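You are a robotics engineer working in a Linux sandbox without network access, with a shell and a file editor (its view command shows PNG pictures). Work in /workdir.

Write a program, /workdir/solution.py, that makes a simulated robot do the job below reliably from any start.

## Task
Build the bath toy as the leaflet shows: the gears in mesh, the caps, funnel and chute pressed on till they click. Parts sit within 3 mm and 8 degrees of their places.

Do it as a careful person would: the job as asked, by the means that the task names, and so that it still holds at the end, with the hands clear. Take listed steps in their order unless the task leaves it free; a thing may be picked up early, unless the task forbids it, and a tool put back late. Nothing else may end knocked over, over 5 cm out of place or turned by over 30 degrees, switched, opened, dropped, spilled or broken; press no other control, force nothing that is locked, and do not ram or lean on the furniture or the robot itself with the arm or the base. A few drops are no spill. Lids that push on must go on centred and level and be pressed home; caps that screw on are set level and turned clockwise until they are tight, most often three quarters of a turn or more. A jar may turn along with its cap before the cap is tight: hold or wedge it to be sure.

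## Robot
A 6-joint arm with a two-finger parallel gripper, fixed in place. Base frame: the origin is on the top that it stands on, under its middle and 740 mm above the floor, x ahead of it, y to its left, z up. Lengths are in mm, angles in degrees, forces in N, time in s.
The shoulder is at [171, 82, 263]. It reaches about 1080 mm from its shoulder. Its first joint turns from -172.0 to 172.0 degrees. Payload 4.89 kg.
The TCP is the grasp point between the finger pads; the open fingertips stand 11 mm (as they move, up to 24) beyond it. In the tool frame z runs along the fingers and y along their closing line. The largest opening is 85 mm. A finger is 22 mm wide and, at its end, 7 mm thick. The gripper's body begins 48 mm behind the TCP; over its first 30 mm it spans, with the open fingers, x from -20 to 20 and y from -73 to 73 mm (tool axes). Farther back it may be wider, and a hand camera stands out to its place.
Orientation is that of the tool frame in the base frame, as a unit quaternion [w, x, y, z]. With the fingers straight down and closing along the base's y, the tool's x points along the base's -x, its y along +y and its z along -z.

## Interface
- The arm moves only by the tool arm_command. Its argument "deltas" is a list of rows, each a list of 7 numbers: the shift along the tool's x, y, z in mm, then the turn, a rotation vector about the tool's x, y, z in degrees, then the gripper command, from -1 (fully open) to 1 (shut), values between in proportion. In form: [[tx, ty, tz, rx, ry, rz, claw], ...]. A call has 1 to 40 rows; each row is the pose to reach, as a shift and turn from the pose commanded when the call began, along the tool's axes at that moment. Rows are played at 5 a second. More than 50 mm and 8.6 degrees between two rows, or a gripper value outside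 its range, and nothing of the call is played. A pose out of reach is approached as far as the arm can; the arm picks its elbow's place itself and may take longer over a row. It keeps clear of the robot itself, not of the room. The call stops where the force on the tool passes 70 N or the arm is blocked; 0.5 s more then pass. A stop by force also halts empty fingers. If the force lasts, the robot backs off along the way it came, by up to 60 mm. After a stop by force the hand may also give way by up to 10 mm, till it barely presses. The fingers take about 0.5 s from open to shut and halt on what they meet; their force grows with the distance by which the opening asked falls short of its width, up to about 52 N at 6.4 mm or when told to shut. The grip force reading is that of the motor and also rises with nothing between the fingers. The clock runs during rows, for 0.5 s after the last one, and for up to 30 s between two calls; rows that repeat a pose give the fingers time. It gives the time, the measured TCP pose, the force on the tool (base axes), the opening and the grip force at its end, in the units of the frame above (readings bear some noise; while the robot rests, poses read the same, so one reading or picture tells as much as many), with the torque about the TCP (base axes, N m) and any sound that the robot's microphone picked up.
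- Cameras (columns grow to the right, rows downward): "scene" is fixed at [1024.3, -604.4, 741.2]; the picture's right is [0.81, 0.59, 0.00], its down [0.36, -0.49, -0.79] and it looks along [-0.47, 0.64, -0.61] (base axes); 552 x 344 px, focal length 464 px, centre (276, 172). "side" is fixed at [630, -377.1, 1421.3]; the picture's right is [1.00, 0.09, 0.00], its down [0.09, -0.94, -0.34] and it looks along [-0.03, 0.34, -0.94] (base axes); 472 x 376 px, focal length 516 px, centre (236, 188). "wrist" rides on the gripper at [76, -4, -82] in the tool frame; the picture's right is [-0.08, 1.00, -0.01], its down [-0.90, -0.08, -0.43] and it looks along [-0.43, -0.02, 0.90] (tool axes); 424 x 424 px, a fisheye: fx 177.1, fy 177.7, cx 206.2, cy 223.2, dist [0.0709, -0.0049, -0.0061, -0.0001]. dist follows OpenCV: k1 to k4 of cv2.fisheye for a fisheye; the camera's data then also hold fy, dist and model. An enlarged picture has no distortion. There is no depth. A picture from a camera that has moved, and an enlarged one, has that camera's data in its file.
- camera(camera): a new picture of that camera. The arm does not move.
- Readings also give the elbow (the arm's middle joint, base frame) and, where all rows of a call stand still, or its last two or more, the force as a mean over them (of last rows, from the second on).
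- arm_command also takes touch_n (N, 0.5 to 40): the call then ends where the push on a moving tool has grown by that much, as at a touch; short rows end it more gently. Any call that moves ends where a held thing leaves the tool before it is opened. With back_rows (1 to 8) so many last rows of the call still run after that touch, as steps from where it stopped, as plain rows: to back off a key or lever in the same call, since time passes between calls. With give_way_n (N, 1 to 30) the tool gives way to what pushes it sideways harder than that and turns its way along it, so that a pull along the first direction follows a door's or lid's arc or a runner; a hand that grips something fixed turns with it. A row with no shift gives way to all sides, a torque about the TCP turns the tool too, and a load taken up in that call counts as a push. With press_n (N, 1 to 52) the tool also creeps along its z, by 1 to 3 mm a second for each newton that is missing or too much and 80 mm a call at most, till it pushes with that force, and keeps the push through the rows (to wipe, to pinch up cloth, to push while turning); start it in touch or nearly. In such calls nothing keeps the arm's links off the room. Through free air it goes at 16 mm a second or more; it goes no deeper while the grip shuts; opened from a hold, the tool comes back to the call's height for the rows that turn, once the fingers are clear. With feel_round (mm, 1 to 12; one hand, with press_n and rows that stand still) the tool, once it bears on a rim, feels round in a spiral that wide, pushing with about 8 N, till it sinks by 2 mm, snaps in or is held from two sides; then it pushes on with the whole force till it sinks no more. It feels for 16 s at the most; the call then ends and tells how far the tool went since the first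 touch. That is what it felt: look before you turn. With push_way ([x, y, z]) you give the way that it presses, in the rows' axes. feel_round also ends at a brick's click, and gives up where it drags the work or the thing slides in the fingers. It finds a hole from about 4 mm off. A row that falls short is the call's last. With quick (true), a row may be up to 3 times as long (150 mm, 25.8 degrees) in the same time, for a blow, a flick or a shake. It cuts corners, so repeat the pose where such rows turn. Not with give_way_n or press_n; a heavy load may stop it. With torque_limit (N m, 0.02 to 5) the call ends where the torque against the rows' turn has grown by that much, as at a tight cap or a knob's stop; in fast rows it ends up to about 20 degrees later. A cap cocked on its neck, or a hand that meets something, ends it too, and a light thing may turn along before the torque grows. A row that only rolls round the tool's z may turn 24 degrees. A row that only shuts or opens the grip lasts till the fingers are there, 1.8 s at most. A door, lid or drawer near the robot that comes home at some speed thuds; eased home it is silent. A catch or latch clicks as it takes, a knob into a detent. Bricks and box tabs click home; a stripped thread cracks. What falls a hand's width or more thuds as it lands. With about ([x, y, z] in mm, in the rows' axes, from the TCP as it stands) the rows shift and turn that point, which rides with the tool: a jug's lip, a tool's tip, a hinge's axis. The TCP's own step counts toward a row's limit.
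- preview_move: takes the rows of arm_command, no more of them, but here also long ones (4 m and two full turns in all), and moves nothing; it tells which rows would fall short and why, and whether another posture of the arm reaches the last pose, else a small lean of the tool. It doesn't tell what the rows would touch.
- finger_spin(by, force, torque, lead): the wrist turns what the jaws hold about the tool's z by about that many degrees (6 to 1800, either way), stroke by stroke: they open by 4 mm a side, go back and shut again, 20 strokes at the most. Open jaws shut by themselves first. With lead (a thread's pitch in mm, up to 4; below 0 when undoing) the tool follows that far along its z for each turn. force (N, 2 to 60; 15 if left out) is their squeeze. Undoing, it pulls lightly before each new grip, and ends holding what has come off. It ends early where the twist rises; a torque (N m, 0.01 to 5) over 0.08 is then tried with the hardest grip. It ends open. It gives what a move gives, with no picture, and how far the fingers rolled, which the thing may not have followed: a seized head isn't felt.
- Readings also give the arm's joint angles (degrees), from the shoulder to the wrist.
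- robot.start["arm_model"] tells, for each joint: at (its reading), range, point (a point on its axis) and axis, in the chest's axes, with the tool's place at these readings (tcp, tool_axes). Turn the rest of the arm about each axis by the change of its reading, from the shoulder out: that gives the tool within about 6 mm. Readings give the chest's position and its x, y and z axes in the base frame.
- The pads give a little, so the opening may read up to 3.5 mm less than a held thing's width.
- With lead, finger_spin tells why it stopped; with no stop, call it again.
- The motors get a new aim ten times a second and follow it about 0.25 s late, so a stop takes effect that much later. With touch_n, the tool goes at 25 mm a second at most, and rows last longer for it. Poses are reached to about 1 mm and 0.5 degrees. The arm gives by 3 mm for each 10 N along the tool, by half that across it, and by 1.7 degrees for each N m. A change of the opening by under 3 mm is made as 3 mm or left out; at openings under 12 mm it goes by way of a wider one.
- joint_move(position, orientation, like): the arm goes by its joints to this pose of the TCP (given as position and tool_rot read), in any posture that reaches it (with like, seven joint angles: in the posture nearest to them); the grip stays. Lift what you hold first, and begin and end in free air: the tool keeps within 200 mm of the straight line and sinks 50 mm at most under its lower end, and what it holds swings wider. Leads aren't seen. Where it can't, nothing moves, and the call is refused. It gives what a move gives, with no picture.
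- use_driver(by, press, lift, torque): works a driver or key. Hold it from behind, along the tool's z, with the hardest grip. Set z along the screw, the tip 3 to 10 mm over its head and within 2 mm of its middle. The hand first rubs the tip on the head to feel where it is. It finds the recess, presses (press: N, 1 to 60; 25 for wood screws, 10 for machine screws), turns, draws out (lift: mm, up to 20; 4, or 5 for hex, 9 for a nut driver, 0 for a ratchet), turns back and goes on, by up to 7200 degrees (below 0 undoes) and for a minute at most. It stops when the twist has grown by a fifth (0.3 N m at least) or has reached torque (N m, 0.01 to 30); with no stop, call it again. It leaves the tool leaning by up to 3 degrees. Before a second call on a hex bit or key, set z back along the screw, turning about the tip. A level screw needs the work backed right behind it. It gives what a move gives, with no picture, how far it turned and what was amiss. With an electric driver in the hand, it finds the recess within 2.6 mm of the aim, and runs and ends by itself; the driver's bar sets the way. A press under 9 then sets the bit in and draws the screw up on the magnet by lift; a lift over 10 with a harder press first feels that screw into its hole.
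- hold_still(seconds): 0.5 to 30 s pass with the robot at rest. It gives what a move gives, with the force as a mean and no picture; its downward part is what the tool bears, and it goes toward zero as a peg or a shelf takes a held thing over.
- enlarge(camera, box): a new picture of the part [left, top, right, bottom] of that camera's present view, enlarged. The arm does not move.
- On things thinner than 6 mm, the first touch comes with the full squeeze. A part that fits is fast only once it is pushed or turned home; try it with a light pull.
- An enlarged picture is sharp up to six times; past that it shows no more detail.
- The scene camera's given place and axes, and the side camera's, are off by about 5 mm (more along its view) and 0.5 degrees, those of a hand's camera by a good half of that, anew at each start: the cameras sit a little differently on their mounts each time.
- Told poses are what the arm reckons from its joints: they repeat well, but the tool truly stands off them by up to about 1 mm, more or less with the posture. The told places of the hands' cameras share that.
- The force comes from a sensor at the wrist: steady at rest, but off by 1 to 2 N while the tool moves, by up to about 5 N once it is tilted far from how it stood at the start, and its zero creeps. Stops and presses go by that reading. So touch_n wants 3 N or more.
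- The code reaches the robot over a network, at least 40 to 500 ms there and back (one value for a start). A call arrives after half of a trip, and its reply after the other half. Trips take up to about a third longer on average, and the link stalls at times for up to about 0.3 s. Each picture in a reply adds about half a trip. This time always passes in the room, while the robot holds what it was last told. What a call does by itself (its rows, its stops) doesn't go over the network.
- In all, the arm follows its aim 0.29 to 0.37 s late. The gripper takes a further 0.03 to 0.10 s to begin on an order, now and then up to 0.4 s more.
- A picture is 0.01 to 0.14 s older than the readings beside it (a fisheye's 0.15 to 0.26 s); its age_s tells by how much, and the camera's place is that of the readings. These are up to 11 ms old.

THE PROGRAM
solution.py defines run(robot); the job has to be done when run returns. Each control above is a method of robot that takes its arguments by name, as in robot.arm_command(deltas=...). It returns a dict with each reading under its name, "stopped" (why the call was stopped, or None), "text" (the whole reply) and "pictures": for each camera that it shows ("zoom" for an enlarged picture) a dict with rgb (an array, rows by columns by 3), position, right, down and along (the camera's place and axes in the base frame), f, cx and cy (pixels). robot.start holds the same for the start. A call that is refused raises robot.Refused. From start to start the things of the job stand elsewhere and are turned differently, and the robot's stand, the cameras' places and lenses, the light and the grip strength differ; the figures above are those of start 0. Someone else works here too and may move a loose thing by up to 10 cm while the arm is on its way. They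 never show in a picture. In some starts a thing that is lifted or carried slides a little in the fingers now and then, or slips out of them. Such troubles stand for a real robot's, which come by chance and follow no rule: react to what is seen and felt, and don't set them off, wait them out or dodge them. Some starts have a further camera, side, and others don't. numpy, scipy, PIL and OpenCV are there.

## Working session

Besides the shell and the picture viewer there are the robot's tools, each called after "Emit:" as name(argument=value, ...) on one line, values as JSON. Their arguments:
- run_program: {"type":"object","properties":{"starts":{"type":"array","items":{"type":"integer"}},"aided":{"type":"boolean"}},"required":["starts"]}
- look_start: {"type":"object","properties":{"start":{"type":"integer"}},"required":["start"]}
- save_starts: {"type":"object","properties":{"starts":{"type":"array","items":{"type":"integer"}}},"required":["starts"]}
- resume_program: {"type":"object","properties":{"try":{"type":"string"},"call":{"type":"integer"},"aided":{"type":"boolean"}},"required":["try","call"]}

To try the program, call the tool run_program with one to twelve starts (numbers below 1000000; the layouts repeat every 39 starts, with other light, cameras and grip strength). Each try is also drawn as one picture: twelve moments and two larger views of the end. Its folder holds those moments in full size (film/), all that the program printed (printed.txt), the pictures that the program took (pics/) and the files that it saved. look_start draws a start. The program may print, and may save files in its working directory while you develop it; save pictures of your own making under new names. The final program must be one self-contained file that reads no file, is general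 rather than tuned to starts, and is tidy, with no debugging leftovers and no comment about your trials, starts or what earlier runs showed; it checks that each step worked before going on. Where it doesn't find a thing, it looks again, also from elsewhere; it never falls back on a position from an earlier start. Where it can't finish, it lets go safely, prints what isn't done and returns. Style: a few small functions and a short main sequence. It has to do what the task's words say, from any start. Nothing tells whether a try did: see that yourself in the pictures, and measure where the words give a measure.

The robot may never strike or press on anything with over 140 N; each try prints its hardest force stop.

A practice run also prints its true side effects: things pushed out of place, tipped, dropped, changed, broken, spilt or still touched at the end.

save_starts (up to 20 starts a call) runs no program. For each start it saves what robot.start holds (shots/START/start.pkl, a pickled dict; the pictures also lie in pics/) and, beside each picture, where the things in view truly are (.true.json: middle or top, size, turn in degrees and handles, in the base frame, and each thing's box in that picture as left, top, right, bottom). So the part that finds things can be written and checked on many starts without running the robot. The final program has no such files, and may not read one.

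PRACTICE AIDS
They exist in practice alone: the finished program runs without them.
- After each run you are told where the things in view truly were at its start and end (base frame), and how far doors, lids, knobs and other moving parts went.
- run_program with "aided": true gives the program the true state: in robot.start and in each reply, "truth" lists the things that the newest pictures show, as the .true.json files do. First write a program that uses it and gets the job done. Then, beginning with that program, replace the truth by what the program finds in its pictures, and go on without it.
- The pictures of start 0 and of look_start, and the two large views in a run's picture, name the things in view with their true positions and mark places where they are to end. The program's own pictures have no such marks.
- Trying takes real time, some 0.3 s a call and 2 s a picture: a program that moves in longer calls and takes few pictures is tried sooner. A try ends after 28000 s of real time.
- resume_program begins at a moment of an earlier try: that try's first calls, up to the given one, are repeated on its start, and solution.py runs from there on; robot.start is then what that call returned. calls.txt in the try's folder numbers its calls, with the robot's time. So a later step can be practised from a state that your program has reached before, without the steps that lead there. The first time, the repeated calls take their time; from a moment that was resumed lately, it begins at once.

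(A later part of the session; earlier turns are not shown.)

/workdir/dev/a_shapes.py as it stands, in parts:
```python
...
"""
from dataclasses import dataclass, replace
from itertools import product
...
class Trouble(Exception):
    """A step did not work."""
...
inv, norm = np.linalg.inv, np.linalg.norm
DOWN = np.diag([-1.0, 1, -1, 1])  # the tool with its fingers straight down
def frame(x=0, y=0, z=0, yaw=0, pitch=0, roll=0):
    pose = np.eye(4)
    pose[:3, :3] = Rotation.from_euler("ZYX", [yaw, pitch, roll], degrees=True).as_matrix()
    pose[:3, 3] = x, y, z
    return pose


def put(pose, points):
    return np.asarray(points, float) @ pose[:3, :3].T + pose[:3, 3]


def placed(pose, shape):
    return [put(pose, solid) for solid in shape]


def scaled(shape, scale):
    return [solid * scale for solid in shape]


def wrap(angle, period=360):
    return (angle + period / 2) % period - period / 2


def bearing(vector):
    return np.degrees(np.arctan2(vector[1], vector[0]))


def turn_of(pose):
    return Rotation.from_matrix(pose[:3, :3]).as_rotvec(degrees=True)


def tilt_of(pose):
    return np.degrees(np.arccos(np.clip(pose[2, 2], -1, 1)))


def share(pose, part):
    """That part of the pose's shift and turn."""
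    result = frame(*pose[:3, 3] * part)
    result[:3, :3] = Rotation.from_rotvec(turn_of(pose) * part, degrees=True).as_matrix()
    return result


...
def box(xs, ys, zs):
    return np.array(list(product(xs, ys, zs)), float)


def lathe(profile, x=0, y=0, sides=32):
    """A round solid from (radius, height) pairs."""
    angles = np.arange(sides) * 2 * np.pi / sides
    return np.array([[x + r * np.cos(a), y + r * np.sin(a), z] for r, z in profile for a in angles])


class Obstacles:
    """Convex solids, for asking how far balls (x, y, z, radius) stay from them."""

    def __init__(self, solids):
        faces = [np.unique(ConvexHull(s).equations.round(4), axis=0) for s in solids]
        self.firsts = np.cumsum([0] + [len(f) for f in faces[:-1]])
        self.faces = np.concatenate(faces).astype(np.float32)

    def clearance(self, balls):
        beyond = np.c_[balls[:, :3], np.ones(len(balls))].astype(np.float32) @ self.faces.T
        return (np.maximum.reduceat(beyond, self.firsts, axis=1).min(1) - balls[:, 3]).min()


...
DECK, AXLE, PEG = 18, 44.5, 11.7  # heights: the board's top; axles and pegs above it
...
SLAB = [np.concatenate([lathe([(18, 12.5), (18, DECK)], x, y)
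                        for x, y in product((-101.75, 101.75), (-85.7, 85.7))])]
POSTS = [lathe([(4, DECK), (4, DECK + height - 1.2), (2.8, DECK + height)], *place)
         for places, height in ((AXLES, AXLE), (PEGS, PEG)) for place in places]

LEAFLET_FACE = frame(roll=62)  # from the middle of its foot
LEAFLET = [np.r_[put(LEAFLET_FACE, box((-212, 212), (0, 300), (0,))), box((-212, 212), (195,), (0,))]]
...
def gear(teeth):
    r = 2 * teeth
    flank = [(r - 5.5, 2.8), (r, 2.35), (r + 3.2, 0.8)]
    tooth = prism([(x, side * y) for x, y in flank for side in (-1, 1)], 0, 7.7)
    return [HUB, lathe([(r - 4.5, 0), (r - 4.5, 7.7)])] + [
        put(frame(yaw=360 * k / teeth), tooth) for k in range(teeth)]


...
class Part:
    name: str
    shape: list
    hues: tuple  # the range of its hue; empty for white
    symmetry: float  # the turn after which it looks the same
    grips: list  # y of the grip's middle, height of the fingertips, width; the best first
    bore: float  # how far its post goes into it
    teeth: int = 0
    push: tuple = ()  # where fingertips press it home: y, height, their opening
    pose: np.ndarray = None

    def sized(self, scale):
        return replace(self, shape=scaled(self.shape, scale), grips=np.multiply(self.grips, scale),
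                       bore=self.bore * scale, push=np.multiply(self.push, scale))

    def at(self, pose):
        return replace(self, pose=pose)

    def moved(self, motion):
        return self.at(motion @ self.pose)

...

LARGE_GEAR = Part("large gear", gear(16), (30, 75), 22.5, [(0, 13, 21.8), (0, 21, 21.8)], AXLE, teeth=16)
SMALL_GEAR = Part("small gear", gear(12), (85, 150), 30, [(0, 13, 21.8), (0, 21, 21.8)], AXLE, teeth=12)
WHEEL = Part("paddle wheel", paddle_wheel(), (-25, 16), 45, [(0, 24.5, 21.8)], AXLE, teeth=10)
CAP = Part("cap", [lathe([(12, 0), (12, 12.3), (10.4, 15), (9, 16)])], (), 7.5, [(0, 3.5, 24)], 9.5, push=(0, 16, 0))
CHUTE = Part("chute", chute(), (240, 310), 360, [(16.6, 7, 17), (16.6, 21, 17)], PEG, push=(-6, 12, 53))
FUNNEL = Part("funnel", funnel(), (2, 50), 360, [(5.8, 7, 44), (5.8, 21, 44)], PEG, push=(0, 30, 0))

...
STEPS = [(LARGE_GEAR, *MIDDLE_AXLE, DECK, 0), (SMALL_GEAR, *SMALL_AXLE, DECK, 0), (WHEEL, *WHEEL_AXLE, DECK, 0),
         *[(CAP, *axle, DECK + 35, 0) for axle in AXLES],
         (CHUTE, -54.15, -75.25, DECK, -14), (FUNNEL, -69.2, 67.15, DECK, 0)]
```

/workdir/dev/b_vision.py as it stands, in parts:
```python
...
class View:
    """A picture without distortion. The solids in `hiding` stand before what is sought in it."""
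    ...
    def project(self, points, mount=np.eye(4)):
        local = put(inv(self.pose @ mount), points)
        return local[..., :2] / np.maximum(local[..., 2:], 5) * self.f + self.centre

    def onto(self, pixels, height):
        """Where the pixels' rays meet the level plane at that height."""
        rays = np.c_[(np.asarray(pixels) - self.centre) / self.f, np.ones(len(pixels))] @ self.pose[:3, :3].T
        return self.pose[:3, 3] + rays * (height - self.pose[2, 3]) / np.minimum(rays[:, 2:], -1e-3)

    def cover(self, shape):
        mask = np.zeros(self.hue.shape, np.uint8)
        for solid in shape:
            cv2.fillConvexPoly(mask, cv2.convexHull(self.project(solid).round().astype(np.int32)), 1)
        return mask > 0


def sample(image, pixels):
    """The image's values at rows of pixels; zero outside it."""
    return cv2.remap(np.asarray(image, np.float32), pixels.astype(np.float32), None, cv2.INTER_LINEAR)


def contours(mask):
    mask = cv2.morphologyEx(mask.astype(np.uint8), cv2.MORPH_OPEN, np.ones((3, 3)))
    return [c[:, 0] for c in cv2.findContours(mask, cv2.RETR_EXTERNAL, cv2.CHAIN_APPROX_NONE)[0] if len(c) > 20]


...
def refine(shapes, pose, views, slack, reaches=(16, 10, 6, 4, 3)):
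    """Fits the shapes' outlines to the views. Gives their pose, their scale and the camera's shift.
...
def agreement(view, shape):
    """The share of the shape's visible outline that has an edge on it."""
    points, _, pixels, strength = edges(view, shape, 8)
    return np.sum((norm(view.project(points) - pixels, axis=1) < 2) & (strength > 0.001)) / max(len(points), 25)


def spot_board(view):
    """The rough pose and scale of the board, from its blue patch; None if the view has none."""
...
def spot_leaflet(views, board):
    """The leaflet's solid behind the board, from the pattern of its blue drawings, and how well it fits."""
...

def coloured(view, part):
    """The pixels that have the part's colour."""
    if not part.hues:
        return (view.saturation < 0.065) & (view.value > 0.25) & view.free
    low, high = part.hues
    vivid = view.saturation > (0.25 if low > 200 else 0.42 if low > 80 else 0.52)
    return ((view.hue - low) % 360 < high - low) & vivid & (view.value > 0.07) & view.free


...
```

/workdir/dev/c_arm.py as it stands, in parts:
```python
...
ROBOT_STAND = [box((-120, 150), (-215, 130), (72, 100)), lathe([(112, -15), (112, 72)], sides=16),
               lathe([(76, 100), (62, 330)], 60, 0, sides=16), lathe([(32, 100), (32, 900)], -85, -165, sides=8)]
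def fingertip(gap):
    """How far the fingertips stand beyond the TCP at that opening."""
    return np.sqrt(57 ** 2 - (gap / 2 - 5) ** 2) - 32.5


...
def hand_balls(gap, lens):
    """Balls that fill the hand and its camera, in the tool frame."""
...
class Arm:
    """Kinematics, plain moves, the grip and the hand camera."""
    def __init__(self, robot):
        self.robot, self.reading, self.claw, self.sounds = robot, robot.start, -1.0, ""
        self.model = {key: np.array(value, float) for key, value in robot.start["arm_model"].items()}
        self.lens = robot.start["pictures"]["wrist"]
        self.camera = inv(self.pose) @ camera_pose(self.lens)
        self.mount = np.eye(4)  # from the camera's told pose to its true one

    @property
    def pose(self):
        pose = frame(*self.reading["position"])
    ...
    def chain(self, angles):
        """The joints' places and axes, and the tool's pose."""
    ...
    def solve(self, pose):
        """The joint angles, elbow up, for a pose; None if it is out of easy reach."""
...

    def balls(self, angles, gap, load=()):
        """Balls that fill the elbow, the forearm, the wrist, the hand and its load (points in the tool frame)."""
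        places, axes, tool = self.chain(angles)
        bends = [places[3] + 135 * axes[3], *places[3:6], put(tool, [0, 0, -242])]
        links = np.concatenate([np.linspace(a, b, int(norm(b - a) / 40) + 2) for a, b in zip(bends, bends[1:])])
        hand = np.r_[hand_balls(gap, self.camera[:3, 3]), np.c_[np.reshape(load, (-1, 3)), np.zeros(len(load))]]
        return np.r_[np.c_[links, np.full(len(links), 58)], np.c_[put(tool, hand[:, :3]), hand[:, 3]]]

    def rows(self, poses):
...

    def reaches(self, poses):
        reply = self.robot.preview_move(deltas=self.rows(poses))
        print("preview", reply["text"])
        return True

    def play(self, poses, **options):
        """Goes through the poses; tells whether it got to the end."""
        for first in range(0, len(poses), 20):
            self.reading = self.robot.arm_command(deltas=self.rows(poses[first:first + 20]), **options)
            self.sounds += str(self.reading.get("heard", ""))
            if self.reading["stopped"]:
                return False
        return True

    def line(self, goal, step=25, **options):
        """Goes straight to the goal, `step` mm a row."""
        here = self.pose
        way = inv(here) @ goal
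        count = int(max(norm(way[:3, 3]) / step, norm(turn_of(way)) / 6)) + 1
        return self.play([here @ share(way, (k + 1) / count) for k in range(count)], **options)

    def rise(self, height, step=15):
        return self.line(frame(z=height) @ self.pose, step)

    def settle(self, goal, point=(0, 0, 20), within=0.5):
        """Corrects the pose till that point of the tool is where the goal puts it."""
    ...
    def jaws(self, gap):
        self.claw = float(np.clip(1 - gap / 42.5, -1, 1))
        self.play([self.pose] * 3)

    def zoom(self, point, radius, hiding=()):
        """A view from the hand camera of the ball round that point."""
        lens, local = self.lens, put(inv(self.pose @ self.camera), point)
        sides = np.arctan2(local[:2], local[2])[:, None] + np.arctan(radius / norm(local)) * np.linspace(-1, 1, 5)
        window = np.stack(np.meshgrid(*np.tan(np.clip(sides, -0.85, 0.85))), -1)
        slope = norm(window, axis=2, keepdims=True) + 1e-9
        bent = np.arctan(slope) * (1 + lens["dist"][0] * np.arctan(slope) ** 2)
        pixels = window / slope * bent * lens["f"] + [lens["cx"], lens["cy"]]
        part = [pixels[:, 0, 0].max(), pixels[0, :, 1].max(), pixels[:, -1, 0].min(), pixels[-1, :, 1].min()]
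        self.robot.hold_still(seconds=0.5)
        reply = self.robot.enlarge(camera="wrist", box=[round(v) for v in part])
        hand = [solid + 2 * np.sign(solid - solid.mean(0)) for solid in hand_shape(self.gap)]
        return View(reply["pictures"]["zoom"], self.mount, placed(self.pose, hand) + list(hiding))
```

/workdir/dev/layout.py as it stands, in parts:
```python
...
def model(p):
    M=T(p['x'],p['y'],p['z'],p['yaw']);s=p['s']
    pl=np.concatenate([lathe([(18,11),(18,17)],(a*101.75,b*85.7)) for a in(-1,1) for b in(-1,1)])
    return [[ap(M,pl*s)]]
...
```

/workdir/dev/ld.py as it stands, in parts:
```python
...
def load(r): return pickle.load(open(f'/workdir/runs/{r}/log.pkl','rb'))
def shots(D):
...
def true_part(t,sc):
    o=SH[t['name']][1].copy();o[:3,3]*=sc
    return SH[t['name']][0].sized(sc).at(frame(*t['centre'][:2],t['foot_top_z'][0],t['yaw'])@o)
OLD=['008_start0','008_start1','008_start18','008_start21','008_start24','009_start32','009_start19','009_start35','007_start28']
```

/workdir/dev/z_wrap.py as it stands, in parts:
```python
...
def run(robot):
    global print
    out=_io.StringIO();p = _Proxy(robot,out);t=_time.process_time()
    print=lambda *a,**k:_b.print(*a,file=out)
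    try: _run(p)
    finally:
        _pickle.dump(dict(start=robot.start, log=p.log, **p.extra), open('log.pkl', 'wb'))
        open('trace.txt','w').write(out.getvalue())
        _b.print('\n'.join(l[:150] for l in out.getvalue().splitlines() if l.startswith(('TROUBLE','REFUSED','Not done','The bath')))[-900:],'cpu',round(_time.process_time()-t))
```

```bash
cd /workdir && python3 - <<'E'
s=open('dev/a_shapes.py').read()
s=s.replace("    hues: tuple  # the range of its hue; empty for white","    hues: list  # ranges in which its hue may lie; None stands for white")
s=s.replace("gear(16), (30, 75)","gear(16), [(30, 75), (39, 75)]").replace("(85, 150)","[(85, 150)]").replace("(-25, 16)","[(-25, 16), (-25, 9)]").replace("(9, 16)])], (),","(9, 16)])], [None],").replace("(240, 310)","[(240, 310)]").replace("(2, 50)","[(2, 50), (10, 39), (10, 31)]")
s=s.replace("    pose: np.ndarray = None\n","    pose: np.ndarray = None\n    score: float = 0  # how well it matched the picture\n")
s=s.replace('''LEAFLET_FACE =''','''FEET = [lathe([(24, 0), (18, 8)], x, y, sides=12) for x, y in product((-100, 100), (-84, 84))]

LEAFLET_FACE =''').replace("for place in places]\n\nFEET","for place in places]\nFEET")
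s=s.replace("[(5.8, 7, 44), (5.8, 21, 44)]","[(5.8, 9, 44), (5.8, 18, 44), (5.8, 21, 44)]")
open('dev/a_shapes.py','w').write(s)
s=open('dev/b_vision.py').read()
s=s[:s.index("def coloured(")]+'''def colour_cast(views, whites):
    """The camera's gains for red, green and blue, from points that are white."""
    samples = []
    for view in views:
        pixels = view.project(whites)[None]
        samples += list(sample(view.colour, pixels)[sample(view.free & (view.value < 0.96), pixels) > 0.99])
    return 3 * np.median(samples or [[1 / 3] * 3], axis=0)[:3]


def coloured(view, hues):
    """The pixels in that range of hues, or the white ones for None."""
    if hues is None:
        table = np.median(np.append(view.saturation[view.free & (abs(view.saturation - 0.21) < 0.15)], 0.2))
        mask = (view.saturation < 0.58 * table) & (view.value > 0.22)
    else:
        vivid = view.saturation > np.interp(hues[0], (40, 85, 240), (0.5, 0.42, 0.25))
        mask = ((view.hue - hues[0]) % 360 < hues[1] - hues[0]) & vivid & (view.value > 0.07)
    return cv2.morphologyEx(np.uint8(mask & view.free), cv2.MORPH_CLOSE, np.ones((3, 3)))


class Patch:
    """A part's pixels in a view, for trying silhouettes on. The part may go on where `veiled` is set."""

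    def __init__(self, view, rims, radius, veiled):
        self.view, self.shrink = view, min(1, 40 / radius)
        votes = cv2.fillPoly(np.where(veiled, np.float32(-0.1), np.float32(-1)), rims, 1)
        votes = cv2.resize(votes, None, fx=self.shrink, fy=self.shrink, interpolation=cv2.INTER_AREA)
        self.votes, self.area = np.pad(votes, 80, constant_values=-0.3), max(votes[votes > 0].sum(), 1)

    def match(self, part):
        """How well the part's silhouette fits (1 at best) if shifted a little, and its middle's pixel then."""
        middle, stencil = self.view.project(part.middle), np.zeros((97, 97), np.float32)
        for solid in part.solids:
            corners = (self.view.project(solid) - middle) * self.shrink + 48
            cv2.fillConvexPoly(stencil, cv2.convexHull(np.int32(16 * corners)), 1, shift=4)
        x, y = np.clip(np.int32(middle * self.shrink), 0, np.array(self.votes.shape[::-1]) - 161)
        _, best, _, place = cv2.minMaxLoc(cv2.matchTemplate(self.votes[y:y + 161, x:x + 161], stencil, cv2.TM_CCORR))
        return best / self.area, (np.add(place, (x, y)) - 31.5) / self.shrink - 0.5


def patch_of(view, part, veil):
    """The patch of the part's colour where the part roughly is."""
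    near = cv2.dilate(np.uint8(view.cover(part.solids)), np.ones((15, 15)))
    rims = [rim for rim in contours(coloured(view, part.hues[0])) if (cv2.fillPoly(0 * near, [rim], 1) & near).any()]
    return Patch(view, rims, view.size(part), ~view.free | view.cover(veil))


def spot_parts(view, kinds, level, veil):
    """The parts in a wide view, each taken to stand upright on the height that `level` gives for its place."""
    veiled = ~view.free | view.cover(veil)
    for kind in [replace(kind, hues=[hues]) for kind in kinds for hues in kind.hues]:
        for rim in contours(coloured(view, kind.hues[0])):
            centre, radius = cv2.minEnclosingCircle(rim)
            floor = level(view.onto([centre], DECK)[0])
            trials = [view.slide(kind.at(frame(z=floor, yaw=yaw)), centre) for yaw in np.arange(0, kind.symmetry, 7.5)]
            if 0.55 < radius / view.size(trials[0]) < 1.5:
                patch = Patch(view, [rim], view.size(trials[0]), veiled)
                score, pixel, part = max([(*patch.match(trial), trial) for trial in trials], key=lambda fit: fit[0])
                yield replace(view.slide(part, pixel), score=score)


def best_turns(patches, part, turns):
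    """The part, turned about its middle in each of these ways and shifted onto the patches; the best first."""
    middle, fits = part.middle, []
    for turn in turns:
        trial = part.moved(frame(*middle) @ turn @ frame(*-middle))
        scores, pixels = zip(*[patch.match(trial) for patch in patches])
        weight, pull = 0.003 * np.eye(3), 0
        for patch, pixel in zip(patches, pixels):
            ray = patch.view.rays([pixel])[0]
            across = np.eye(3) - np.outer(ray, ray) / (ray @ ray)
            weight, pull = weight + across, pull + across @ (patch.view.pose[:3, 3] - middle)
        fits.append(replace(trial.moved(frame(*np.linalg.solve(weight, pull))), score=np.mean(scores)))
    return sorted(fits, key=lambda fit: -fit.score)


def fitted(part, views, slack, anchor=None):
    """The part, fitted to its edges in the views, with `slack` along and about the anchor's axes."""
    anchor = frame(*part.middle) if anchor is None else anchor
    part = part.moved(refine([placed(inv(anchor), part.solids)], anchor, views, slack)[0] @ inv(anchor))
    return replace(part, score=np.mean([agreement(view, part.solids) for view in views]))


def measure_part(views, part, floor, veil):
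    """The part's exact pose in near views: upright on the floor if that fits, else any way up."""
    patches = [patch_of(view, part, veil) for view in views]
    upright = best_turns(patches, part, [frame(yaw=yaw) for yaw in np.arange(0, part.symmetry, 3.75)])[0]
    fits = [fitted(upright.moved(frame(z=floor - upright.pose[2, 3])), views, [5, 5, 0.5, 5])]
    print("    upright", round(upright.score, 2), upright.pose[:3, 3].round(1), round(fits[0].score, 2), fits[0].pose[:3, 3].round(1))  #D
    if fits[0].score < 0.7:
        turns = [frame(yaw=yaw, pitch=tilt) @ frame(yaw=spin - yaw) for tilt in range(0, 181, 20)
                 for yaw in np.linspace(0, 360, int(17 * np.sin(np.radians(tilt))) + 1, endpoint=False)
                 for spin in np.arange(0, part.symmetry, 15)]
        fits += [fitted(trial, views, [5, 5, 5, 10, 10, 10]) for trial in best_turns(patches, upright, turns)[:4]]
        print("    any", [(round(f.score, 2), round(tilt_of(f.pose))) for f in fits])  #D
    return max(fits, key=lambda fit: fit.score + 0.1 * (fit is fits[0]))
'''
s=s.replace('''        rays = np.c_[(np.asarray(pixels) - self.centre) / self.f, np.ones(len(pixels))] @ self.pose[:3, :3].T
''','''        rays = self.rays(pixels)
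''').replace('''    def onto(''','''    def rays(self, pixels):
        return np.c_[(np.asarray(pixels) - self.centre) / self.f, np.ones(len(pixels))] @ self.pose[:3, :3].T

    def onto(''').replace('''    def cover(''','''    def slide(self, part, pixel):
        """The part, slid on its level till its middle shows at the pixel."""
        return part.moved(frame(*self.onto([pixel], part.middle[2])[0] - part.middle))

    def size(self, part):
        return part.radius * self.f / max(put(inv(self.pose), part.middle)[2], 5)

    def cover(''')
open('dev/b_vision.py','w').write(s)

s=open('dev/c_arm.py').read()
i=s.index("    def reaches(");j=s.index("    def play(")
s=s[:i]+s[j:]
s=s.replace("""  # from the camera's told pose to its true one
""","""  # from the camera's told pose to its true one
        self.white = np.ones(3)
        self.held = None  # the part in the fingers, posed in the tool frame
""")
s=s.replace('''    def balls(self, angles, gap, load=()):
        """Balls that fill the elbow, the forearm, the wrist, the hand and its load (points in the tool frame)."""''','''    def hand(self, tool, gap):
        """Balls that fill the hand at that pose."""
        balls = hand_balls(gap, self.camera[:3, 3])
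        return np.c_[put(tool, balls[:, :3]), balls[:, 3]]

    def balls(self, angles, gap, load=None):
        """Balls that fill the elbow, the forearm, the wrist and the hand, and the corners of its load."""''')
s=s.replace('''        hand = np.r_[hand_balls(gap, self.camera[:3, 3]), np.c_[np.reshape(load, (-1, 3)), np.zeros(len(load))]]
        return np.r_[np.c_[links, np.full(len(links), 58)], np.c_[put(tool, hand[:, :3]), hand[:, 3]]]
''','''        corners = load.moved(tool).corners if load else np.zeros((0, 3))
        return np.r_[as_balls(links, 58), self.hand(tool, gap), as_balls(corners)]
''')
s=s.replace("self.mount, placed(self.pose, hand)","self.mount, self.white, placed(self.pose, hand)")
open('dev/c_arm.py','w').write(s)
s=open('dev/a_shapes.py').read()
s=s.replace('''class Obstacles:''','''def as_balls(points, radius=0):
    return np.c_[points, np.full(len(points), radius)]


class Obstacles:''')
open('dev/a_shapes.py','w').write(s)
E
cat > dev/d_moves.py <<'E'


# ---------------------------------------------------------------- ways through the air

def raised(arm, angles, height):
    """A posture like this one with the TCP at least that high, drawn toward the middle of the reach."""
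    pose = arm.chain(angles)[2]
    if pose[2, 3] >= height:
        return angles
    outward = pose[:2, 3] - arm.model["point"][0, :2]
    for part in (0, 0.1, 0.2, 0.35, 0.5):
        result = arm.solve(frame(*outward * part * (550 / norm(outward) - 1), height - pose[2, 3]) @ pose)
        if result is not None and abs(result[6] - angles[6]) < 90:
            return result
    return angles


def route(arm, obstacles, goal):
    """The lowest clear way to the goal, as a list of poses; None if there is none."""
    def clearance(angles):
        return obstacles.clearance(arm.balls(angles, arm.gap, arm.held))

    start, end = np.array(arm.reading["joint angles"]), arm.solve(goal)
    if end is None:
        return None
    room = min(22, clearance(start) - 3, clearance(end) - 3)
    for height in (0, 110, 150, 200, 260, 320, 390):
        corners, postures = [start, raised(arm, start, height), raised(arm, end, height), end], []
        for a, b in zip(corners, corners[1:]):
            probes = [arm.chain(angles)[2] for angles in np.linspace(a, b, 9)]
            steps = [inv(p) @ q for p, q in zip(probes, probes[1:])]
            pace = max(max(norm(step[:3, 3]) / 40, norm(turn_of(step)) / 6.5) for step in steps)
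            postures += list(np.linspace(a, b, int(8 * pace) + 2)[1:])
        halfway = [(a + b) / 2 for a, b in zip([start] + postures, postures)]
        if all(clearance(angles) > room for angles in postures + halfway):
            return [arm.chain(angles)[2] for angles in postures]
    return None


def follow(arm, way):
    if way is None:
        raise Trouble("there is no clear way")
    if not arm.play(way):
        raise Trouble(arm.reading["stopped"])


def go_look(arm, obstacles, point, distance, slant=10, yaw=None, pitch=0):
    """Brings the camera to that distance from the point, as near to the wished direction as it can."""
    yaw = bearing(arm.pose[:, 1]) - 90 if yaw is None else yaw
    options = product((0, 25, -25, 50, -50, 80, -80, 115, -115, 150, -150, 180),
                      (0, 12, -12, 24, -24), (0, -15, 15, -30), (0, 70, 150))
    for turn, aside, lean, back in sorted(options, key=lambda option: np.abs(option) @ (0.25, 1, 1.5, 0.33)):
        sight = put(frame(pitch=-slant - aside), [0, 0, distance + back])
        pose = frame(*point, yaw + turn, pitch + lean) @ DOWN @ frame(*(-sight - arm.camera[:3, 3]))
        if not -16 < slant + aside < 36 or obstacles.clearance(arm.hand(pose, arm.gap)) < 22:
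            continue
        angles = arm.solve(pose)
        if angles is not None and obstacles.clearance(arm.balls(angles, arm.gap)) > 22:
            way = route(arm, obstacles, pose)
            if way is not None:
                return follow(arm, way)
    raise Trouble("there is no place to look from")
E
cat > dev/e_bench.py <<'E'


# ---------------------------------------------------------------- finding things

BOARD_VIEWS = [(-140, 70, 230, -5, 0), (-140, -60, 190, 25, 0), (-50, -70, 230, -5, -12), (-50, 60, 190, 25, 0),
               (40, 70, 230, -5, 0), (40, -60, 190, 25, 12), (130, -70, 230, -5, 0), (130, 60, 190, 25, 0)]
NEAR_PLACES = [(0, 130), (-320, 130), (-320, -170), (0, -170), (320, -170), (320, 130)]
ALL_PLACES = [(x * way, y) for y, way in ((-240, 1), (0, -1), (240, 1)) for x in range(-550, 551, 220)]


class Bench:
    """What is known of the table: the board, the leaflet and the parts."""

    def __init__(self, board, scale):
        self.board, self.scale = board, scale
        self.leaflet, self.built, self.loose = [], [], []

    def on_board(self, shape):
        return placed(self.board, scaled(shape, self.scale))

    def height(self, nominal):
        return self.board[2, 3] + nominal * self.scale

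    def level(self, point):
        """The height of the board or the table under a point."""
        return self.height(DECK * np.all(abs(put(inv(self.board), point)[:2]) < self.scale * SLAB[0].max(0)[:2]))

    def obstacles(self, but=None):
        wide = (-2000, 2000)
        room = [box(wide, wide, (-100, 0)), box(wide, (485, 900), wide), box((770, 1200), wide, wide)]
        parts = [part.corners for part in self.built + self.loose if part is not but]
        return Obstacles(placed(self.board, room) + ROBOT_STAND + self.on_board(SLAB + POSTS) + self.leaflet + parts)

    def zoom(self, arm, point, radius):
        """A view without the fixed things that could be taken for parts."""
        caps = [part.corners for part in self.built if part.name == CAP.name]
        return arm.zoom(point, radius, self.leaflet + ROBOT_STAND[:2] + self.on_board(POSTS + FEET) + caps)

    def notice(self, view):
        """Brings the list of loose parts up to date with a wide view."""
        kinds = [kind.sized(self.scale) for kind in {step[0] for step in STEPS[len(self.built):]}]
        unseen = [part for part in self.loose if sample(view.free, view.project(part.corners)[None]).mean() < 0.9]
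        seen = list(spot_parts(view, kinds, self.level, self.on_board(SLAB)))
        self.loose = []
        for part in sorted(unseen + seen, key=lambda part: -part.score):
            if part.score > 0.4 and all(norm(part.middle - other.middle) > 0.75 * other.radius for other in self.loose):
                self.loose.append(part)
        print("    loose", [(p.name, round(float(p.score), 2), *p.middle[:2].round().tolist()) for p in self.loose])  #D

    def guess(self, kind):
        return next((part for part in self.loose if part.name == kind.name), None)


def overviews(arm):
    """Wide views of the table: those of the fixed cameras, then the hand's from high above."""
    yield from [View(picture) for name, picture in arm.robot.start["pictures"].items() if name != "wrist"]
    start = arm.pose
    for turn in (0, 25, -25, 50):
        arm.line(frame(yaw=turn) @ start, 40)
        yield arm.zoom(put(arm.pose, [0, 0, 400]), 480)


def find_board(arm):
    """The bench with the rough places of the board and the leaflet, checked from the hand camera."""
    views = []
    for view in overviews(arm):
        views.append(view)
        if not (spotted := spot_board(view)):
            continue
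        bench = Bench(*spotted)
        bench.leaflet = spot_leaflet(views, bench.board)[0]
        go_look(arm, bench.obstacles(), bench.board[:3, 3], 430, 15, bearing(bench.board[:, 3]))
        view = arm.zoom(bench.board[:3, 3], 200)
        if spotted := spot_board(view):
            bench.board, bench.scale = spotted
            if agreement(view, bench.on_board(SLAB)) > 0.5:
                return bench
    raise Trouble("the board is nowhere to be seen")


def measure_board(arm, bench):
    """Measures the leaflet, then the board and the hand camera's mount and colours from all sides."""
    views = [arm.zoom(bench.leaflet[0].mean(0), 260)]
    leaflet, likeness = spot_leaflet(views, bench.board)
    print("leaflet", likeness, abs(leaflet[0] - bench.leaflet[0]).max(0))  #D
    if likeness > 0.3:
        bench.leaflet = leaflet
    middle, outward = put(bench.board, [-25, 0, 30]), bearing(bench.board[:, 3])
    for turn, aside, distance, slant, pitch in BOARD_VIEWS:
        point = put(frame(*middle, outward + turn), [0, aside, 0])
        go_look(arm, bench.obstacles(), point, distance, slant, outward + turn, pitch)
        views.append(arm.zoom(middle, 105))
    slack = [10, 10, 10, 5, 0, 0, 0.05, 3, 3, 4, 0.4, 0.4, 0.4]
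    shapes = [scaled(shape, bench.scale) for shape in (SLAB, POSTS)]
    board, scale, arm.mount = refine(shapes, bench.board, views[1:], slack, (26, 18, 12, 8, 5, 3, 3))
    for view in views:
        view.pose = view.pose @ arm.mount
    posts = placed(board, scaled(shapes[1], scale))
    print("board", board[:3, 3].round(2), round(bench.scale * scale, 4), arm.mount[:3, 3].round(2), turn_of(arm.mount).round(2), np.round([agreement(view, posts) for view in views[1:]], 2))  #D
    if np.median([agreement(view, posts) for view in views[1:]]) < 0.5:
        raise Trouble("the board's axles and pegs could not be measured")
    bench.board, bench.scale = board, bench.scale * scale
    tips = [post[post[:, 2] > post[:, 2].max() - 0.1].mean(0) for post in posts]
    paper = np.linspace(*(0.97 * bench.leaflet[0][[0, 2]] + 0.03 * bench.leaflet[0][[3, 1]]), 8)
    arm.white = colour_cast(views, np.r_[tips, paper])
    print("white", arm.white)  #D
    arm.robot.extra.update(board=bench.board, scale=bench.scale, mount=arm.mount, leaflet=bench.leaflet, white=arm.white)  #D


def scan(arm, bench, point, distance=400, yaw=None):
    go_look(arm, bench.obstacles(), point, distance, yaw=yaw)
    bench.notice(bench.zoom(arm, point, 0.53 * distance))


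def survey(arm, bench, places, kind=None):
    """Scans those of the places round the board that can be seen, till a part of that kind turns up."""
    for place in places:
        if kind and bench.guess(kind):
            return
        point = put(bench.board, [*place, 0])
        with suppress(Trouble):
            scan(arm, bench, point, yaw=bearing(point))


def find_part(arm, bench, kind):
    """A loose part of that kind with its exact pose."""
    for attempt in range(6):
        survey(arm, bench, NEAR_PLACES + ALL_PLACES, kind)
        if not bench.guess(kind):
            break
        scan(arm, bench, bench.guess(kind).middle, 270, bearing(arm.pose[:, 1]) - 90 + 70 * attempt)
        if not (guess := bench.guess(kind)):
            continue
        views = []
        for slant in (-10, 25):
            go_look(arm, bench.obstacles(), guess.middle, 210, slant)
            views.append(bench.zoom(arm, guess.middle, guess.radius + 20))
        part = measure_part(views, guess, bench.level(guess.middle), bench.on_board(SLAB))
        bench.loose.remove(guess)
        print("  found", part.name, part.middle.round(1), "tilt", round(tilt_of(part.pose)), "score", round(part.score, 2))  #D
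        if part.score > 0.45:
            bench.loose.insert(0, part)
            return part
    raise Trouble(f"no {kind.name} is to be found")
E
cat > dev/f_plan.py <<'E'


# ---------------------------------------------------------------- choosing a grip

OPEN_BY, LOOSE_BY = 13, 7  # how much wider than a part the jaws open to take it and to leave it
CARRY = 90  # the nominal height of a carried part's underside


@dataclass
class Grip:
    tool: np.ndarray  # the tool's pose in the part's frame
    width: float
    pitch: float
    cost: float


def grips(part):
    """All the ways to hold the part."""
    yaws = range(0, 360, 180 if part.symmetry == 360 else 15)
    for (rank, (y, floor, width)), yaw, pitch, aside in product(enumerate(part.grips), yaws, range(-60, 61, 12), (0, -4, 4)):
        shift, lean = np.clip(pitch / 6, -5, 5), np.radians(abs(pitch))
        pivot = frame(0, y, floor + 6 * np.cos(lean) + (11 - abs(shift)) * np.sin(lean), yaw) @ frame(aside, pitch=pitch)
        tool = pivot @ DOWN @ frame(shift, 0, 6 - fingertip(width))
        yield Grip(tool, width, pitch, 4 * rank + abs(pitch) / 3 + abs(aside))


def room_at(arm, obstacles, tool, gap, lift):
    """How clear the arm stays on its way down to that pose; below zero if it can't get there."""
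    room = obstacles.clearance(np.concatenate([arm.hand(frame(z=z) @ tool, gap) for z in (0, lift / 2)]))
    if room < 0.5:
        return -1
    low, high = arm.solve(tool), arm.solve(frame(z=lift) @ tool)
    if low is None or high is None or abs(low - high).max() > 90:
        return -1
    return room if min(obstacles.clearance(arm.balls(high, gap)), obstacles.clearance(arm.balls(low, gap)) + 8) > 8 else -1


def way_out(bench, part):
    """The level shift that draws the part out from under the board's edge."""
    slab = bench.on_board(SLAB)[0]
    shadow = Obstacles([np.r_[slab, slab - [0, 0, 50]]])
    low = part.corners[part.corners[:, 2] < slab[:, 2].min() + 1]
    local = put(inv(bench.board), part.middle)[:2]
    inner = bench.scale * (SLAB[0].max(0)[:2] - 18)
    outward = put(frame(yaw=bearing(local - np.clip(local, -inner, inner)) + bearing(bench.board[:, 0])), [1, 0, 0])
    far = next((far for far in range(0, 60, 2) if not len(low) or shadow.clearance(as_balls(low + far * outward)) > 3), 0)
    return frame(*far * outward)


def lift_of(bench, part):
    return max(bench.height(CARRY) - part.corners[:, 2].min(), 20)


def free_places(bench, part):
    """Upright poses for the part on bare table, the nearest first."""
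    obstacles = bench.obstacles(but=part)
    points = put(bench.board, box(range(-400, 401, 40), range(-280, 161, 40), (0,)))
    ring = np.concatenate([lathe([(r, 12)], sides=16) for r in np.linspace(5, part.radius + 35, 6)])
    points = [p for p in points if 400 < norm(p[:2]) < 800 and obstacles.clearance(as_balls(p + ring)) > 10]
    return [frame(*point) for point in sorted(points, key=lambda point: norm(point - part.middle))[:12:2]]


def set_down(arm, bench, obstacles, part, grip, place, turns):
    """The part's pose at that place, in the first of the turns that leaves the arm room; else None."""
    def roll(goal):
        tools = [pose @ grip.tool for pose in (part.pose, goal)]
        return abs(wrap(np.subtract(*[bearing(tool[:, 1]) - bearing(tool[:, 3]) for tool in tools])))

    lift = lift_of(bench, part.at(place))
    goals = sorted([place @ frame(yaw=turn) for turn in turns], key=roll)
    return next((goal for goal in goals if room_at(arm, obstacles, goal @ grip.tool, grip.width + LOOSE_BY, lift) > 0), None)


def choose_grip(arm, bench, part, seat):
    """A grip, and the pose to which it brings the part: the seat if it can, else a handier place."""
    obstacles, lift, options = bench.obstacles(but=part), lift_of(bench, part), []
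    for grip in grips(part):
        tool = part.pose @ grip.tool
        room = obstacles.clearance(arm.hand(tool, grip.width + OPEN_BY))
        if room > 0.5:
            roll = abs(wrap(bearing(tool[:, 1]) - bearing(arm.pose[:, 1])))
            options.append((grip.cost - 1.5 * min(room, 6) + roll / 90, grip))
    usable = []
    for _, grip in sorted(options, key=lambda option: (option[1].pitch != 0, option[0])):
        if len(usable) < 30 and room_at(arm, obstacles, part.pose @ grip.tool, grip.width + OPEN_BY, lift) > 0:
            usable.append(grip)
            if grip.pitch == 0:
                goal = set_down(arm, bench, obstacles, part, grip, seat, np.arange(0, 360, part.symmetry))
                if goal is not None:
                    return grip, goal
    for grip, place in product(usable, free_places(bench, part)):
        goal = set_down(arm, bench, obstacles, part, grip, place, range(0, 360, 30))
        if goal is not None:
            return grip, goal
    raise Trouble(f"the {part.name} can't be gripped where it lies")
E
cat > dev/g_job.py <<'E'


# ---------------------------------------------------------------- handling parts

def take(arm, bench, part, grip):
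    """Grips the part, after a last look at it, and lifts it."""
    lift = lift_of(bench, part)
    follow(arm, route(arm, bench.obstacles(), frame(z=lift) @ part.pose @ grip.tool))
    arm.line(frame(z=40) @ part.pose @ grip.tool, gap=grip.width + OPEN_BY)
    now = fitted(part, [bench.zoom(arm, part.middle, part.radius + 20)], [2, 2, 0, 2])
    print("  last look", (now.middle - part.middle).round(1), round(now.score, 2))  #D
    if now.score < 0.5 * part.score or norm(now.middle - part.middle) > 4:
        raise Trouble(f"the {part.name} has moved")
    tool = frame(*(now.middle - part.middle) / 2) @ part.pose @ grip.tool
    arm.settle(frame(z=30) @ tool)
    if not arm.line(tool, 5, touch_n=6):
        if arm.pose[2, 3] > tool[2, 3] + 3:
            raise Trouble(f"the fingers met something beside the {part.name}")
        arm.rise(2)
    held = part.at(inv(arm.pose) @ tool @ inv(grip.tool))
    arm.jaws(0)
    if abs(arm.gap - grip.width) > 4:
        raise Trouble(f"the fingers missed the {part.name}")
    arm.held = held
    bench.loose.remove(part)
    if not (arm.line(frame(z=1) @ way_out(bench, part) @ arm.pose, 8) and arm.rise(lift)):
        raise Trouble(arm.reading["stopped"])


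def look_in_hand(arm):
    """Measures how the part sits in the fingers now."""
    held = arm.held.moved(arm.pose)
    view = arm.zoom(held.middle, held.radius + 15)
    pads = arm.pose @ frame(z=fingertip(arm.gap) - 8)
    fit = fitted(held, [view], [0.3, 0.5, 0.3, 2, 0.3, 0.3], pads)
    turns = [frame(yaw=yaw) @ share(arm.pose @ frame(pitch=1) @ inv(arm.pose), tilt) * [1, 1, 1, 0] + np.diag([0, 0, 0, 1])
             for tilt in range(-40, 41, 5) for yaw in (0,)]
    slid = fitted(best_turns([patch_of(view, held, [])], held, turns)[0], [view], [5, 1, 5, 5, 10, 1], pads)
    for name, f in (("kept", fit), ("slid", slid)):  #D
        print("  in hand", name, round(f.score, 2), (inv(pads) @ f.pose @ inv(held.pose) @ pads)[:3, 3].round(1), turn_of(inv(pads) @ f.pose @ inv(held.pose) @ pads).round(1))  #D
    best = slid if slid.score > fit.score + 0.15 else fit
    if best.score < 0.3:
        raise Trouble(f"the {held.name} does not sit right in the fingers")
    arm.held = best.moved(inv(arm.pose))


def bring(arm, bench, goal, above):
    """Carries the held part to that height above its goal and lines it up."""
    def tool(height):
        return frame(z=height) @ goal @ inv(arm.held.pose)

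    follow(arm, route(arm, bench.obstacles(), tool(lift_of(bench, arm.held.at(goal)))))
    if not arm.line(tool(above + 6), 5, touch_n=6):
        arm.rise(10)
    if arm.gap < 8:
        raise Trouble(f"the {arm.held.name} has slipped out")
    look_in_hand(arm)
    arm.settle(tool(above), arm.held.pose[:3, 3], 0.4)


def lower(arm, goal):
    """Lowers the held part till it bears on something; tells how far above its goal that is."""
    def short():
        return (arm.pose @ arm.held.pose)[2, 3] - goal[2, 3]

    arm.line(frame(z=-short() - 4) @ arm.pose, 3, touch_n=6)
    print("  lower", round(short(), 1), ((arm.pose @ arm.held.pose)[:2, 3] - goal[:2, 3]).round(1))  #D
    if arm.gap < 8:
        raise Trouble(f"the {arm.held.name} has slipped out")
    return short()


def release(arm):
    """Opens the fingers and rises clear; gives the part as it was left."""
    part, arm.held = arm.held and arm.held.moved(arm.pose), None
    arm.jaws(arm.gap + LOOSE_BY + 1)
    arm.rise(60)
    arm.jaws(85)
    return part


def put_down(arm, bench, goal):
    bring(arm, bench, goal, 6)
    lower(arm, goal)
    bench.loose.insert(0, release(arm))


def slip_on(arm, seat):
    """Lowers the held part over its post, turning a gear till its teeth drop into mesh."""
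    part, short = arm.held, lower(arm, seat)
    if short > part.bore - 2.5:
        arm.play([arm.pose] * 5, press_n=9, feel_round=4)
        print("  feel", arm.reading["text"])  #D
        arm.rise(1.5)
        short = lower(arm, seat)
    if short > part.bore - 2.5:
        raise Trouble(f"the {part.name} does not go over its post")
    for _ in range(9 if part.teeth else 0):
        if short < 3.5:
            return
        spin = frame(z=2.5, yaw=np.copysign(6.5, arm.reading["joint angles"][6]))
        axle = frame(*(arm.pose @ part.pose)[:3, 3])
        arm.line(axle @ spin @ inv(axle) @ arm.pose)
        short = lower(arm, seat)


def press(arm, forces):
    """Pushes down harder and harder till something clicks; tells whether it did."""
    for force in forces:
        if not arm.clicked:
            arm.play([arm.pose] * 6, press_n=force)
    return arm.clicked


def press_home(arm, bench, part):
    """Presses on the part with the fingertips."""
    y, height, gap = part.push
    obstacles = bench.obstacles()
    tools = [part.pose @ frame(0, y, height + fingertip(gap), yaw) @ DOWN for yaw in range(90, 450, 180 if gap else 30)]
    tools = [tool for tool in tools if room_at(arm, obstacles, tool, gap, 50) > 0]
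    if not tools:
        raise Trouble(f"there is no room to press the {part.name}")
    tool = min(tools, key=lambda tool: norm(turn_of(inv(arm.pose) @ tool)))
    arm.jaws(gap)
    follow(arm, route(arm, obstacles, frame(z=50) @ tool))
    arm.settle(frame(z=12) @ tool)
    arm.line(frame(z=-3) @ tool, 3, touch_n=5)
    press(arm, (20, 35, 52, 52))
    arm.rise(60)
    arm.jaws(85)


def inspect(arm, bench, part):
    """The part as it is seen on its seat; None if it isn't there."""
    go_look(arm, bench.obstacles(), part.middle, 220, 28)
    view = arm.zoom(part.middle, part.radius + 20)
    spins = [frame(yaw=yaw) for yaw in np.arange(0, part.symmetry % 360 + 1, 3.75)]
    part = max([part.at(part.pose @ spin) for spin in spins], key=lambda part: agreement(view, part.solids))
    seen = fitted(part, [view], [0.2, 0.2, 5, 3])
    print("  inspect", (seen.middle - part.middle).round(1), round(seen.score, 2))  #D
    return seen if seen.score > 0.45 and norm(seen.middle - part.middle) < 2 else None


def mount(arm, bench, seat):
    """Puts the held part on its seat and makes sure that it sits there."""
    part = arm.held.at(seat)
    bring(arm, bench, seat, part.bore + 4)
    arm.clicked = False
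    slip_on(arm, seat)
    if len(part.push):
        press(arm, (12, 24))
    bench.loose.insert(0, release(arm))
    if len(part.push) and not arm.clicked:
        press_home(arm, bench, part)
    seen = inspect(arm, bench, part)
    if seen is None or len(part.push) and not arm.clicked:
        raise Trouble(f"the {part.name} is not home")
    bench.loose.pop(0)
    bench.built.append(seen)


def recover(arm, bench):
    """Frees the hand after a mishap and looks at what lies under it."""
    if arm.held and arm.gap > 8:
        with suppress(Trouble):
            arm.rise(lift_of(bench, arm.held.moved(arm.pose)))
            part, grip = arm.held.moved(arm.pose), Grip(inv(arm.held.pose), arm.gap, 0, 0)
            for place in free_places(bench, part):
                goal = set_down(arm, bench, bench.obstacles(), part, grip, place, range(0, 360, 30))
                if goal is not None:
                    follow(arm, route(arm, bench.obstacles(), frame(z=50) @ goal @ grip.tool))
                    break
        with suppress(Trouble):
            lower(arm, bench.board)
    below = [*put(arm.pose, [0, 0, 20])[:2], bench.height(0)]
    release(arm)
    with suppress(Trouble):
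        scan(arm, bench, below, 330)


def add_part(arm, bench, kind, x, y, z, yaw):
    """Does one step of the leaflet, beginning anew after a mishap."""
    seat = bench.board @ frame(*np.multiply((x, y, z), bench.scale), yaw)
    for _ in range(8):
        print("STEP", kind.name)  #D
        try:
            part = find_part(arm, bench, kind)
            grip, goal = choose_grip(arm, bench, part, seat)
            print("  grip", grip.pitch, grip.cost, goal[:3, 3].round())  #D
            take(arm, bench, part, grip)
            if np.allclose(goal[:, 3], seat[:, 3]):
                return mount(arm, bench, goal)
            put_down(arm, bench, goal)
        except Trouble as trouble:
            print(f"Trying again: {trouble}")
            recover(arm, bench)
    raise Trouble(f"the {kind.name} could not be fitted")


def run(robot):
    arm, bench = Arm(robot), None
    try:
        bench = find_board(arm)
        measure_board(arm, bench)
        survey(arm, bench, NEAR_PLACES)
        for step in STEPS:
            add_part(arm, bench, *step)
        print("The bath toy is built.")
    except Trouble as trouble:
        left = [step[0].name for step in STEPS[len(bench.built) if bench else 0:]]
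        print(f"Not done: {', '.join(left)} ({trouble}).")
    arm.rise(40)
E
python3 - <<'E'
s=open('/workdir/dev/c_arm.py').read()
s=s.replace('''self.claw, self.sounds = robot, robot.start, -1.0, ""''','''self.claw, self.clicked = robot, robot.start, -1.0, False''')
s=s.replace('''            self.sounds += str(self.reading.get("heard", ""))
''','''            self.clicked |= any(sound in str(self.reading.get("heard")) for sound in ("snap", "click"))
''')
s=s.replace('''    def line(self, goal, step=25, **options):
        """Goes straight to the goal, `step` mm a row."""
''','''    def line(self, goal, step=25, **options):
        """Goes straight to the goal, `step` mm a row."""
''')
open('/workdir/dev/c_arm.py','w').write(s)
s=open('/workdir/dev/g_job.py').read()
s=s.replace('''    follow(arm, route(arm, bench.obstacles(), frame(z=lift) @ part.pose @ grip.tool))
    arm.line(frame(z=40) @ part.pose @ grip.tool, gap=grip.width + OPEN_BY)
''','''    arm.jaws(grip.width + OPEN_BY)
    follow(arm, route(arm, bench.obstacles(), frame(z=lift) @ part.pose @ grip.tool))
    arm.line(frame(z=40) @ part.pose @ grip.tool)
''')
s=s.replace('''    turns = [frame(yaw=yaw) @ share(arm.pose @ frame(pitch=1) @ inv(arm.pose), tilt) * [1, 1, 1, 0] + np.diag([0, 0, 0, 1])
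             for tilt in range(-40, 41, 5) for yaw in (0,)]
''','''    across = frame(yaw=bearing(pads[:, 1]))
    turns = [across @ frame(roll=tilt) @ inv(across) for tilt in range(-40, 41, 5)]
''')
open('/workdir/dev/g_job.py','w').write(s)
s=open('/workdir/dev/a_shapes.py').read()
s=s.replace("from dataclasses","from contextlib import suppress\nfrom dataclasses")
open('/workdir/dev/a_shapes.py','w').write(s)
s=open('/workdir/dev/z_wrap.py').read()
s=s.replace("('TROUBLE',","('Trying',")
open('/workdir/dev/z_wrap.py','w').write(s)
E
cat > dev/mk.sh <<'E'
cd /workdir; cat dev/[a-z]_*.py > solution.py; python3 -m pyflakes solution.py 2>/dev/null | head; python3 -c "import runpy;runpy.run_path('solution.py')"; wc -l solution.py
E
sh dev/mk.sh
cat > /tmp/t.py <<'E'
exec(open('/workdir/dev/ld.py').read())
import builtins
class R: pass
for r in OLD:
    D=load(r);sc=D['scale'];B=D['board']
    b=Bench(B,sc);b.leaflet=D['leaflet']
    D['white']=(1,1,1)
    posts=b.on_board(POSTS)
    tips = [post[post[:, 2] > post[:, 2].max() - 0.1].mean(0) for post in posts]
    paper = np.linspace(*(0.97 * b.leaflet[0][[0, 2]] + 0.03 * b.leaflet[0][[3, 1]]), 8)
    D['white']=colour_cast([v for v in shots(D) if v.tag in('cal','leaf')],np.r_[tips,paper])
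    pickle.dump(D,open(f'/workdir/runs/{r}/log.pkl','wb'))
    vs=list(shots(D))
    T=[true_part(t,sc) for t in D['things'] if t['name']!='leaflet']
    print=lambda *a:None
    t0=time.time()
    for v in vs:
        if v.tag!='survey':continue
        v.free&=~v.cover(b.leaflet + ROBOT_STAND[:2] + b.on_board(POSTS + FEET))
        b.notice(v)
    print=builtins.print
    print(r,D['white'],round(time.time()-t0,1))
    print('  ',*['%s %.2f %.0f,'%(p.name,p.score,min(norm((p.middle-t.middle)[:2]) for t in T if t.name==p.name)) for p in b.loose])
E
python3 /tmp/t.py
```

```text
1167 solution.py
008_start0 [1.01 1.04 0.95] 0.9
   paddle wheel 0.97 2, chute 0.97 1, funnel 0.94 1, cap 0.90 1, large gear 0.87 1, cap 0.85 1, cap 0.81 2, small gear 0.69 2,
008_start1 [1.   1.02 0.98] 1.0
   paddle wheel 0.96 2, funnel 0.93 2, cap 0.90 2, large gear 0.87 1, small gear 0.86 0, cap 0.79 7, cap 0.57 4, chute 0.47 2,
008_start18 [0.96 1.   1.04] 1.1
   funnel 0.96 2, paddle wheel 0.94 1, cap 0.86 4, large gear 0.81 3, small gear 0.79 4, cap 0.77 518, cap 0.74 3, chute 0.73 4, cap 0.71 3, cap 0.47 476,
008_start21 [1.01 1.06 0.93] 0.7
   cap 0.96 2, paddle wheel 0.95 1, chute 0.88 2, cap 0.87 1, large gear 0.86 1, small gear 0.85 2, funnel 0.85 1, cap 0.71 5,
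008_start24 [1.03 1.02 0.96] 0.8
   paddle wheel 0.98 0, funnel 0.94 1, cap 0.90 1, cap 0.88 1, large gear 0.87 0, small gear 0.86 1, chute 0.86 1, cap 0.73 2,
009_start32 [0.98 1.03 0.99] 0.7
   paddle wheel 0.96 1, cap 0.94 0, chute 0.94 1, large gear 0.90 1, funnel 0.89 2, small gear 0.83 2, cap 0.82 5, cap 0.79 1,
009_start19 [0.92 1.02 1.06] 0.6
   paddle wheel 0.99 0, funnel 0.94 1, chute 0.92 2, cap 0.92 1, large gear 0.87 1, small gear 0.83 1, cap 0.79 1, cap 0.74 7,
009_start35 [1.04 1.03 0.93] 0.7
   paddle wheel 0.96 1, funnel 0.95 1, chute 0.88 1, cap 0.87 1, large gear 0.87 2, small gear 0.84 2, cap 0.81 0, cap 0.72 3,
007_start28 [0.98 1.   1.02] 0.7
   paddle wheel 0.98 2, cap 0.94 1, funnel 0.93 2, cap 0.91 2, chute 0.90 3, small gear 0.86 3, large gear 0.82 1, cap 0.69 2,
```

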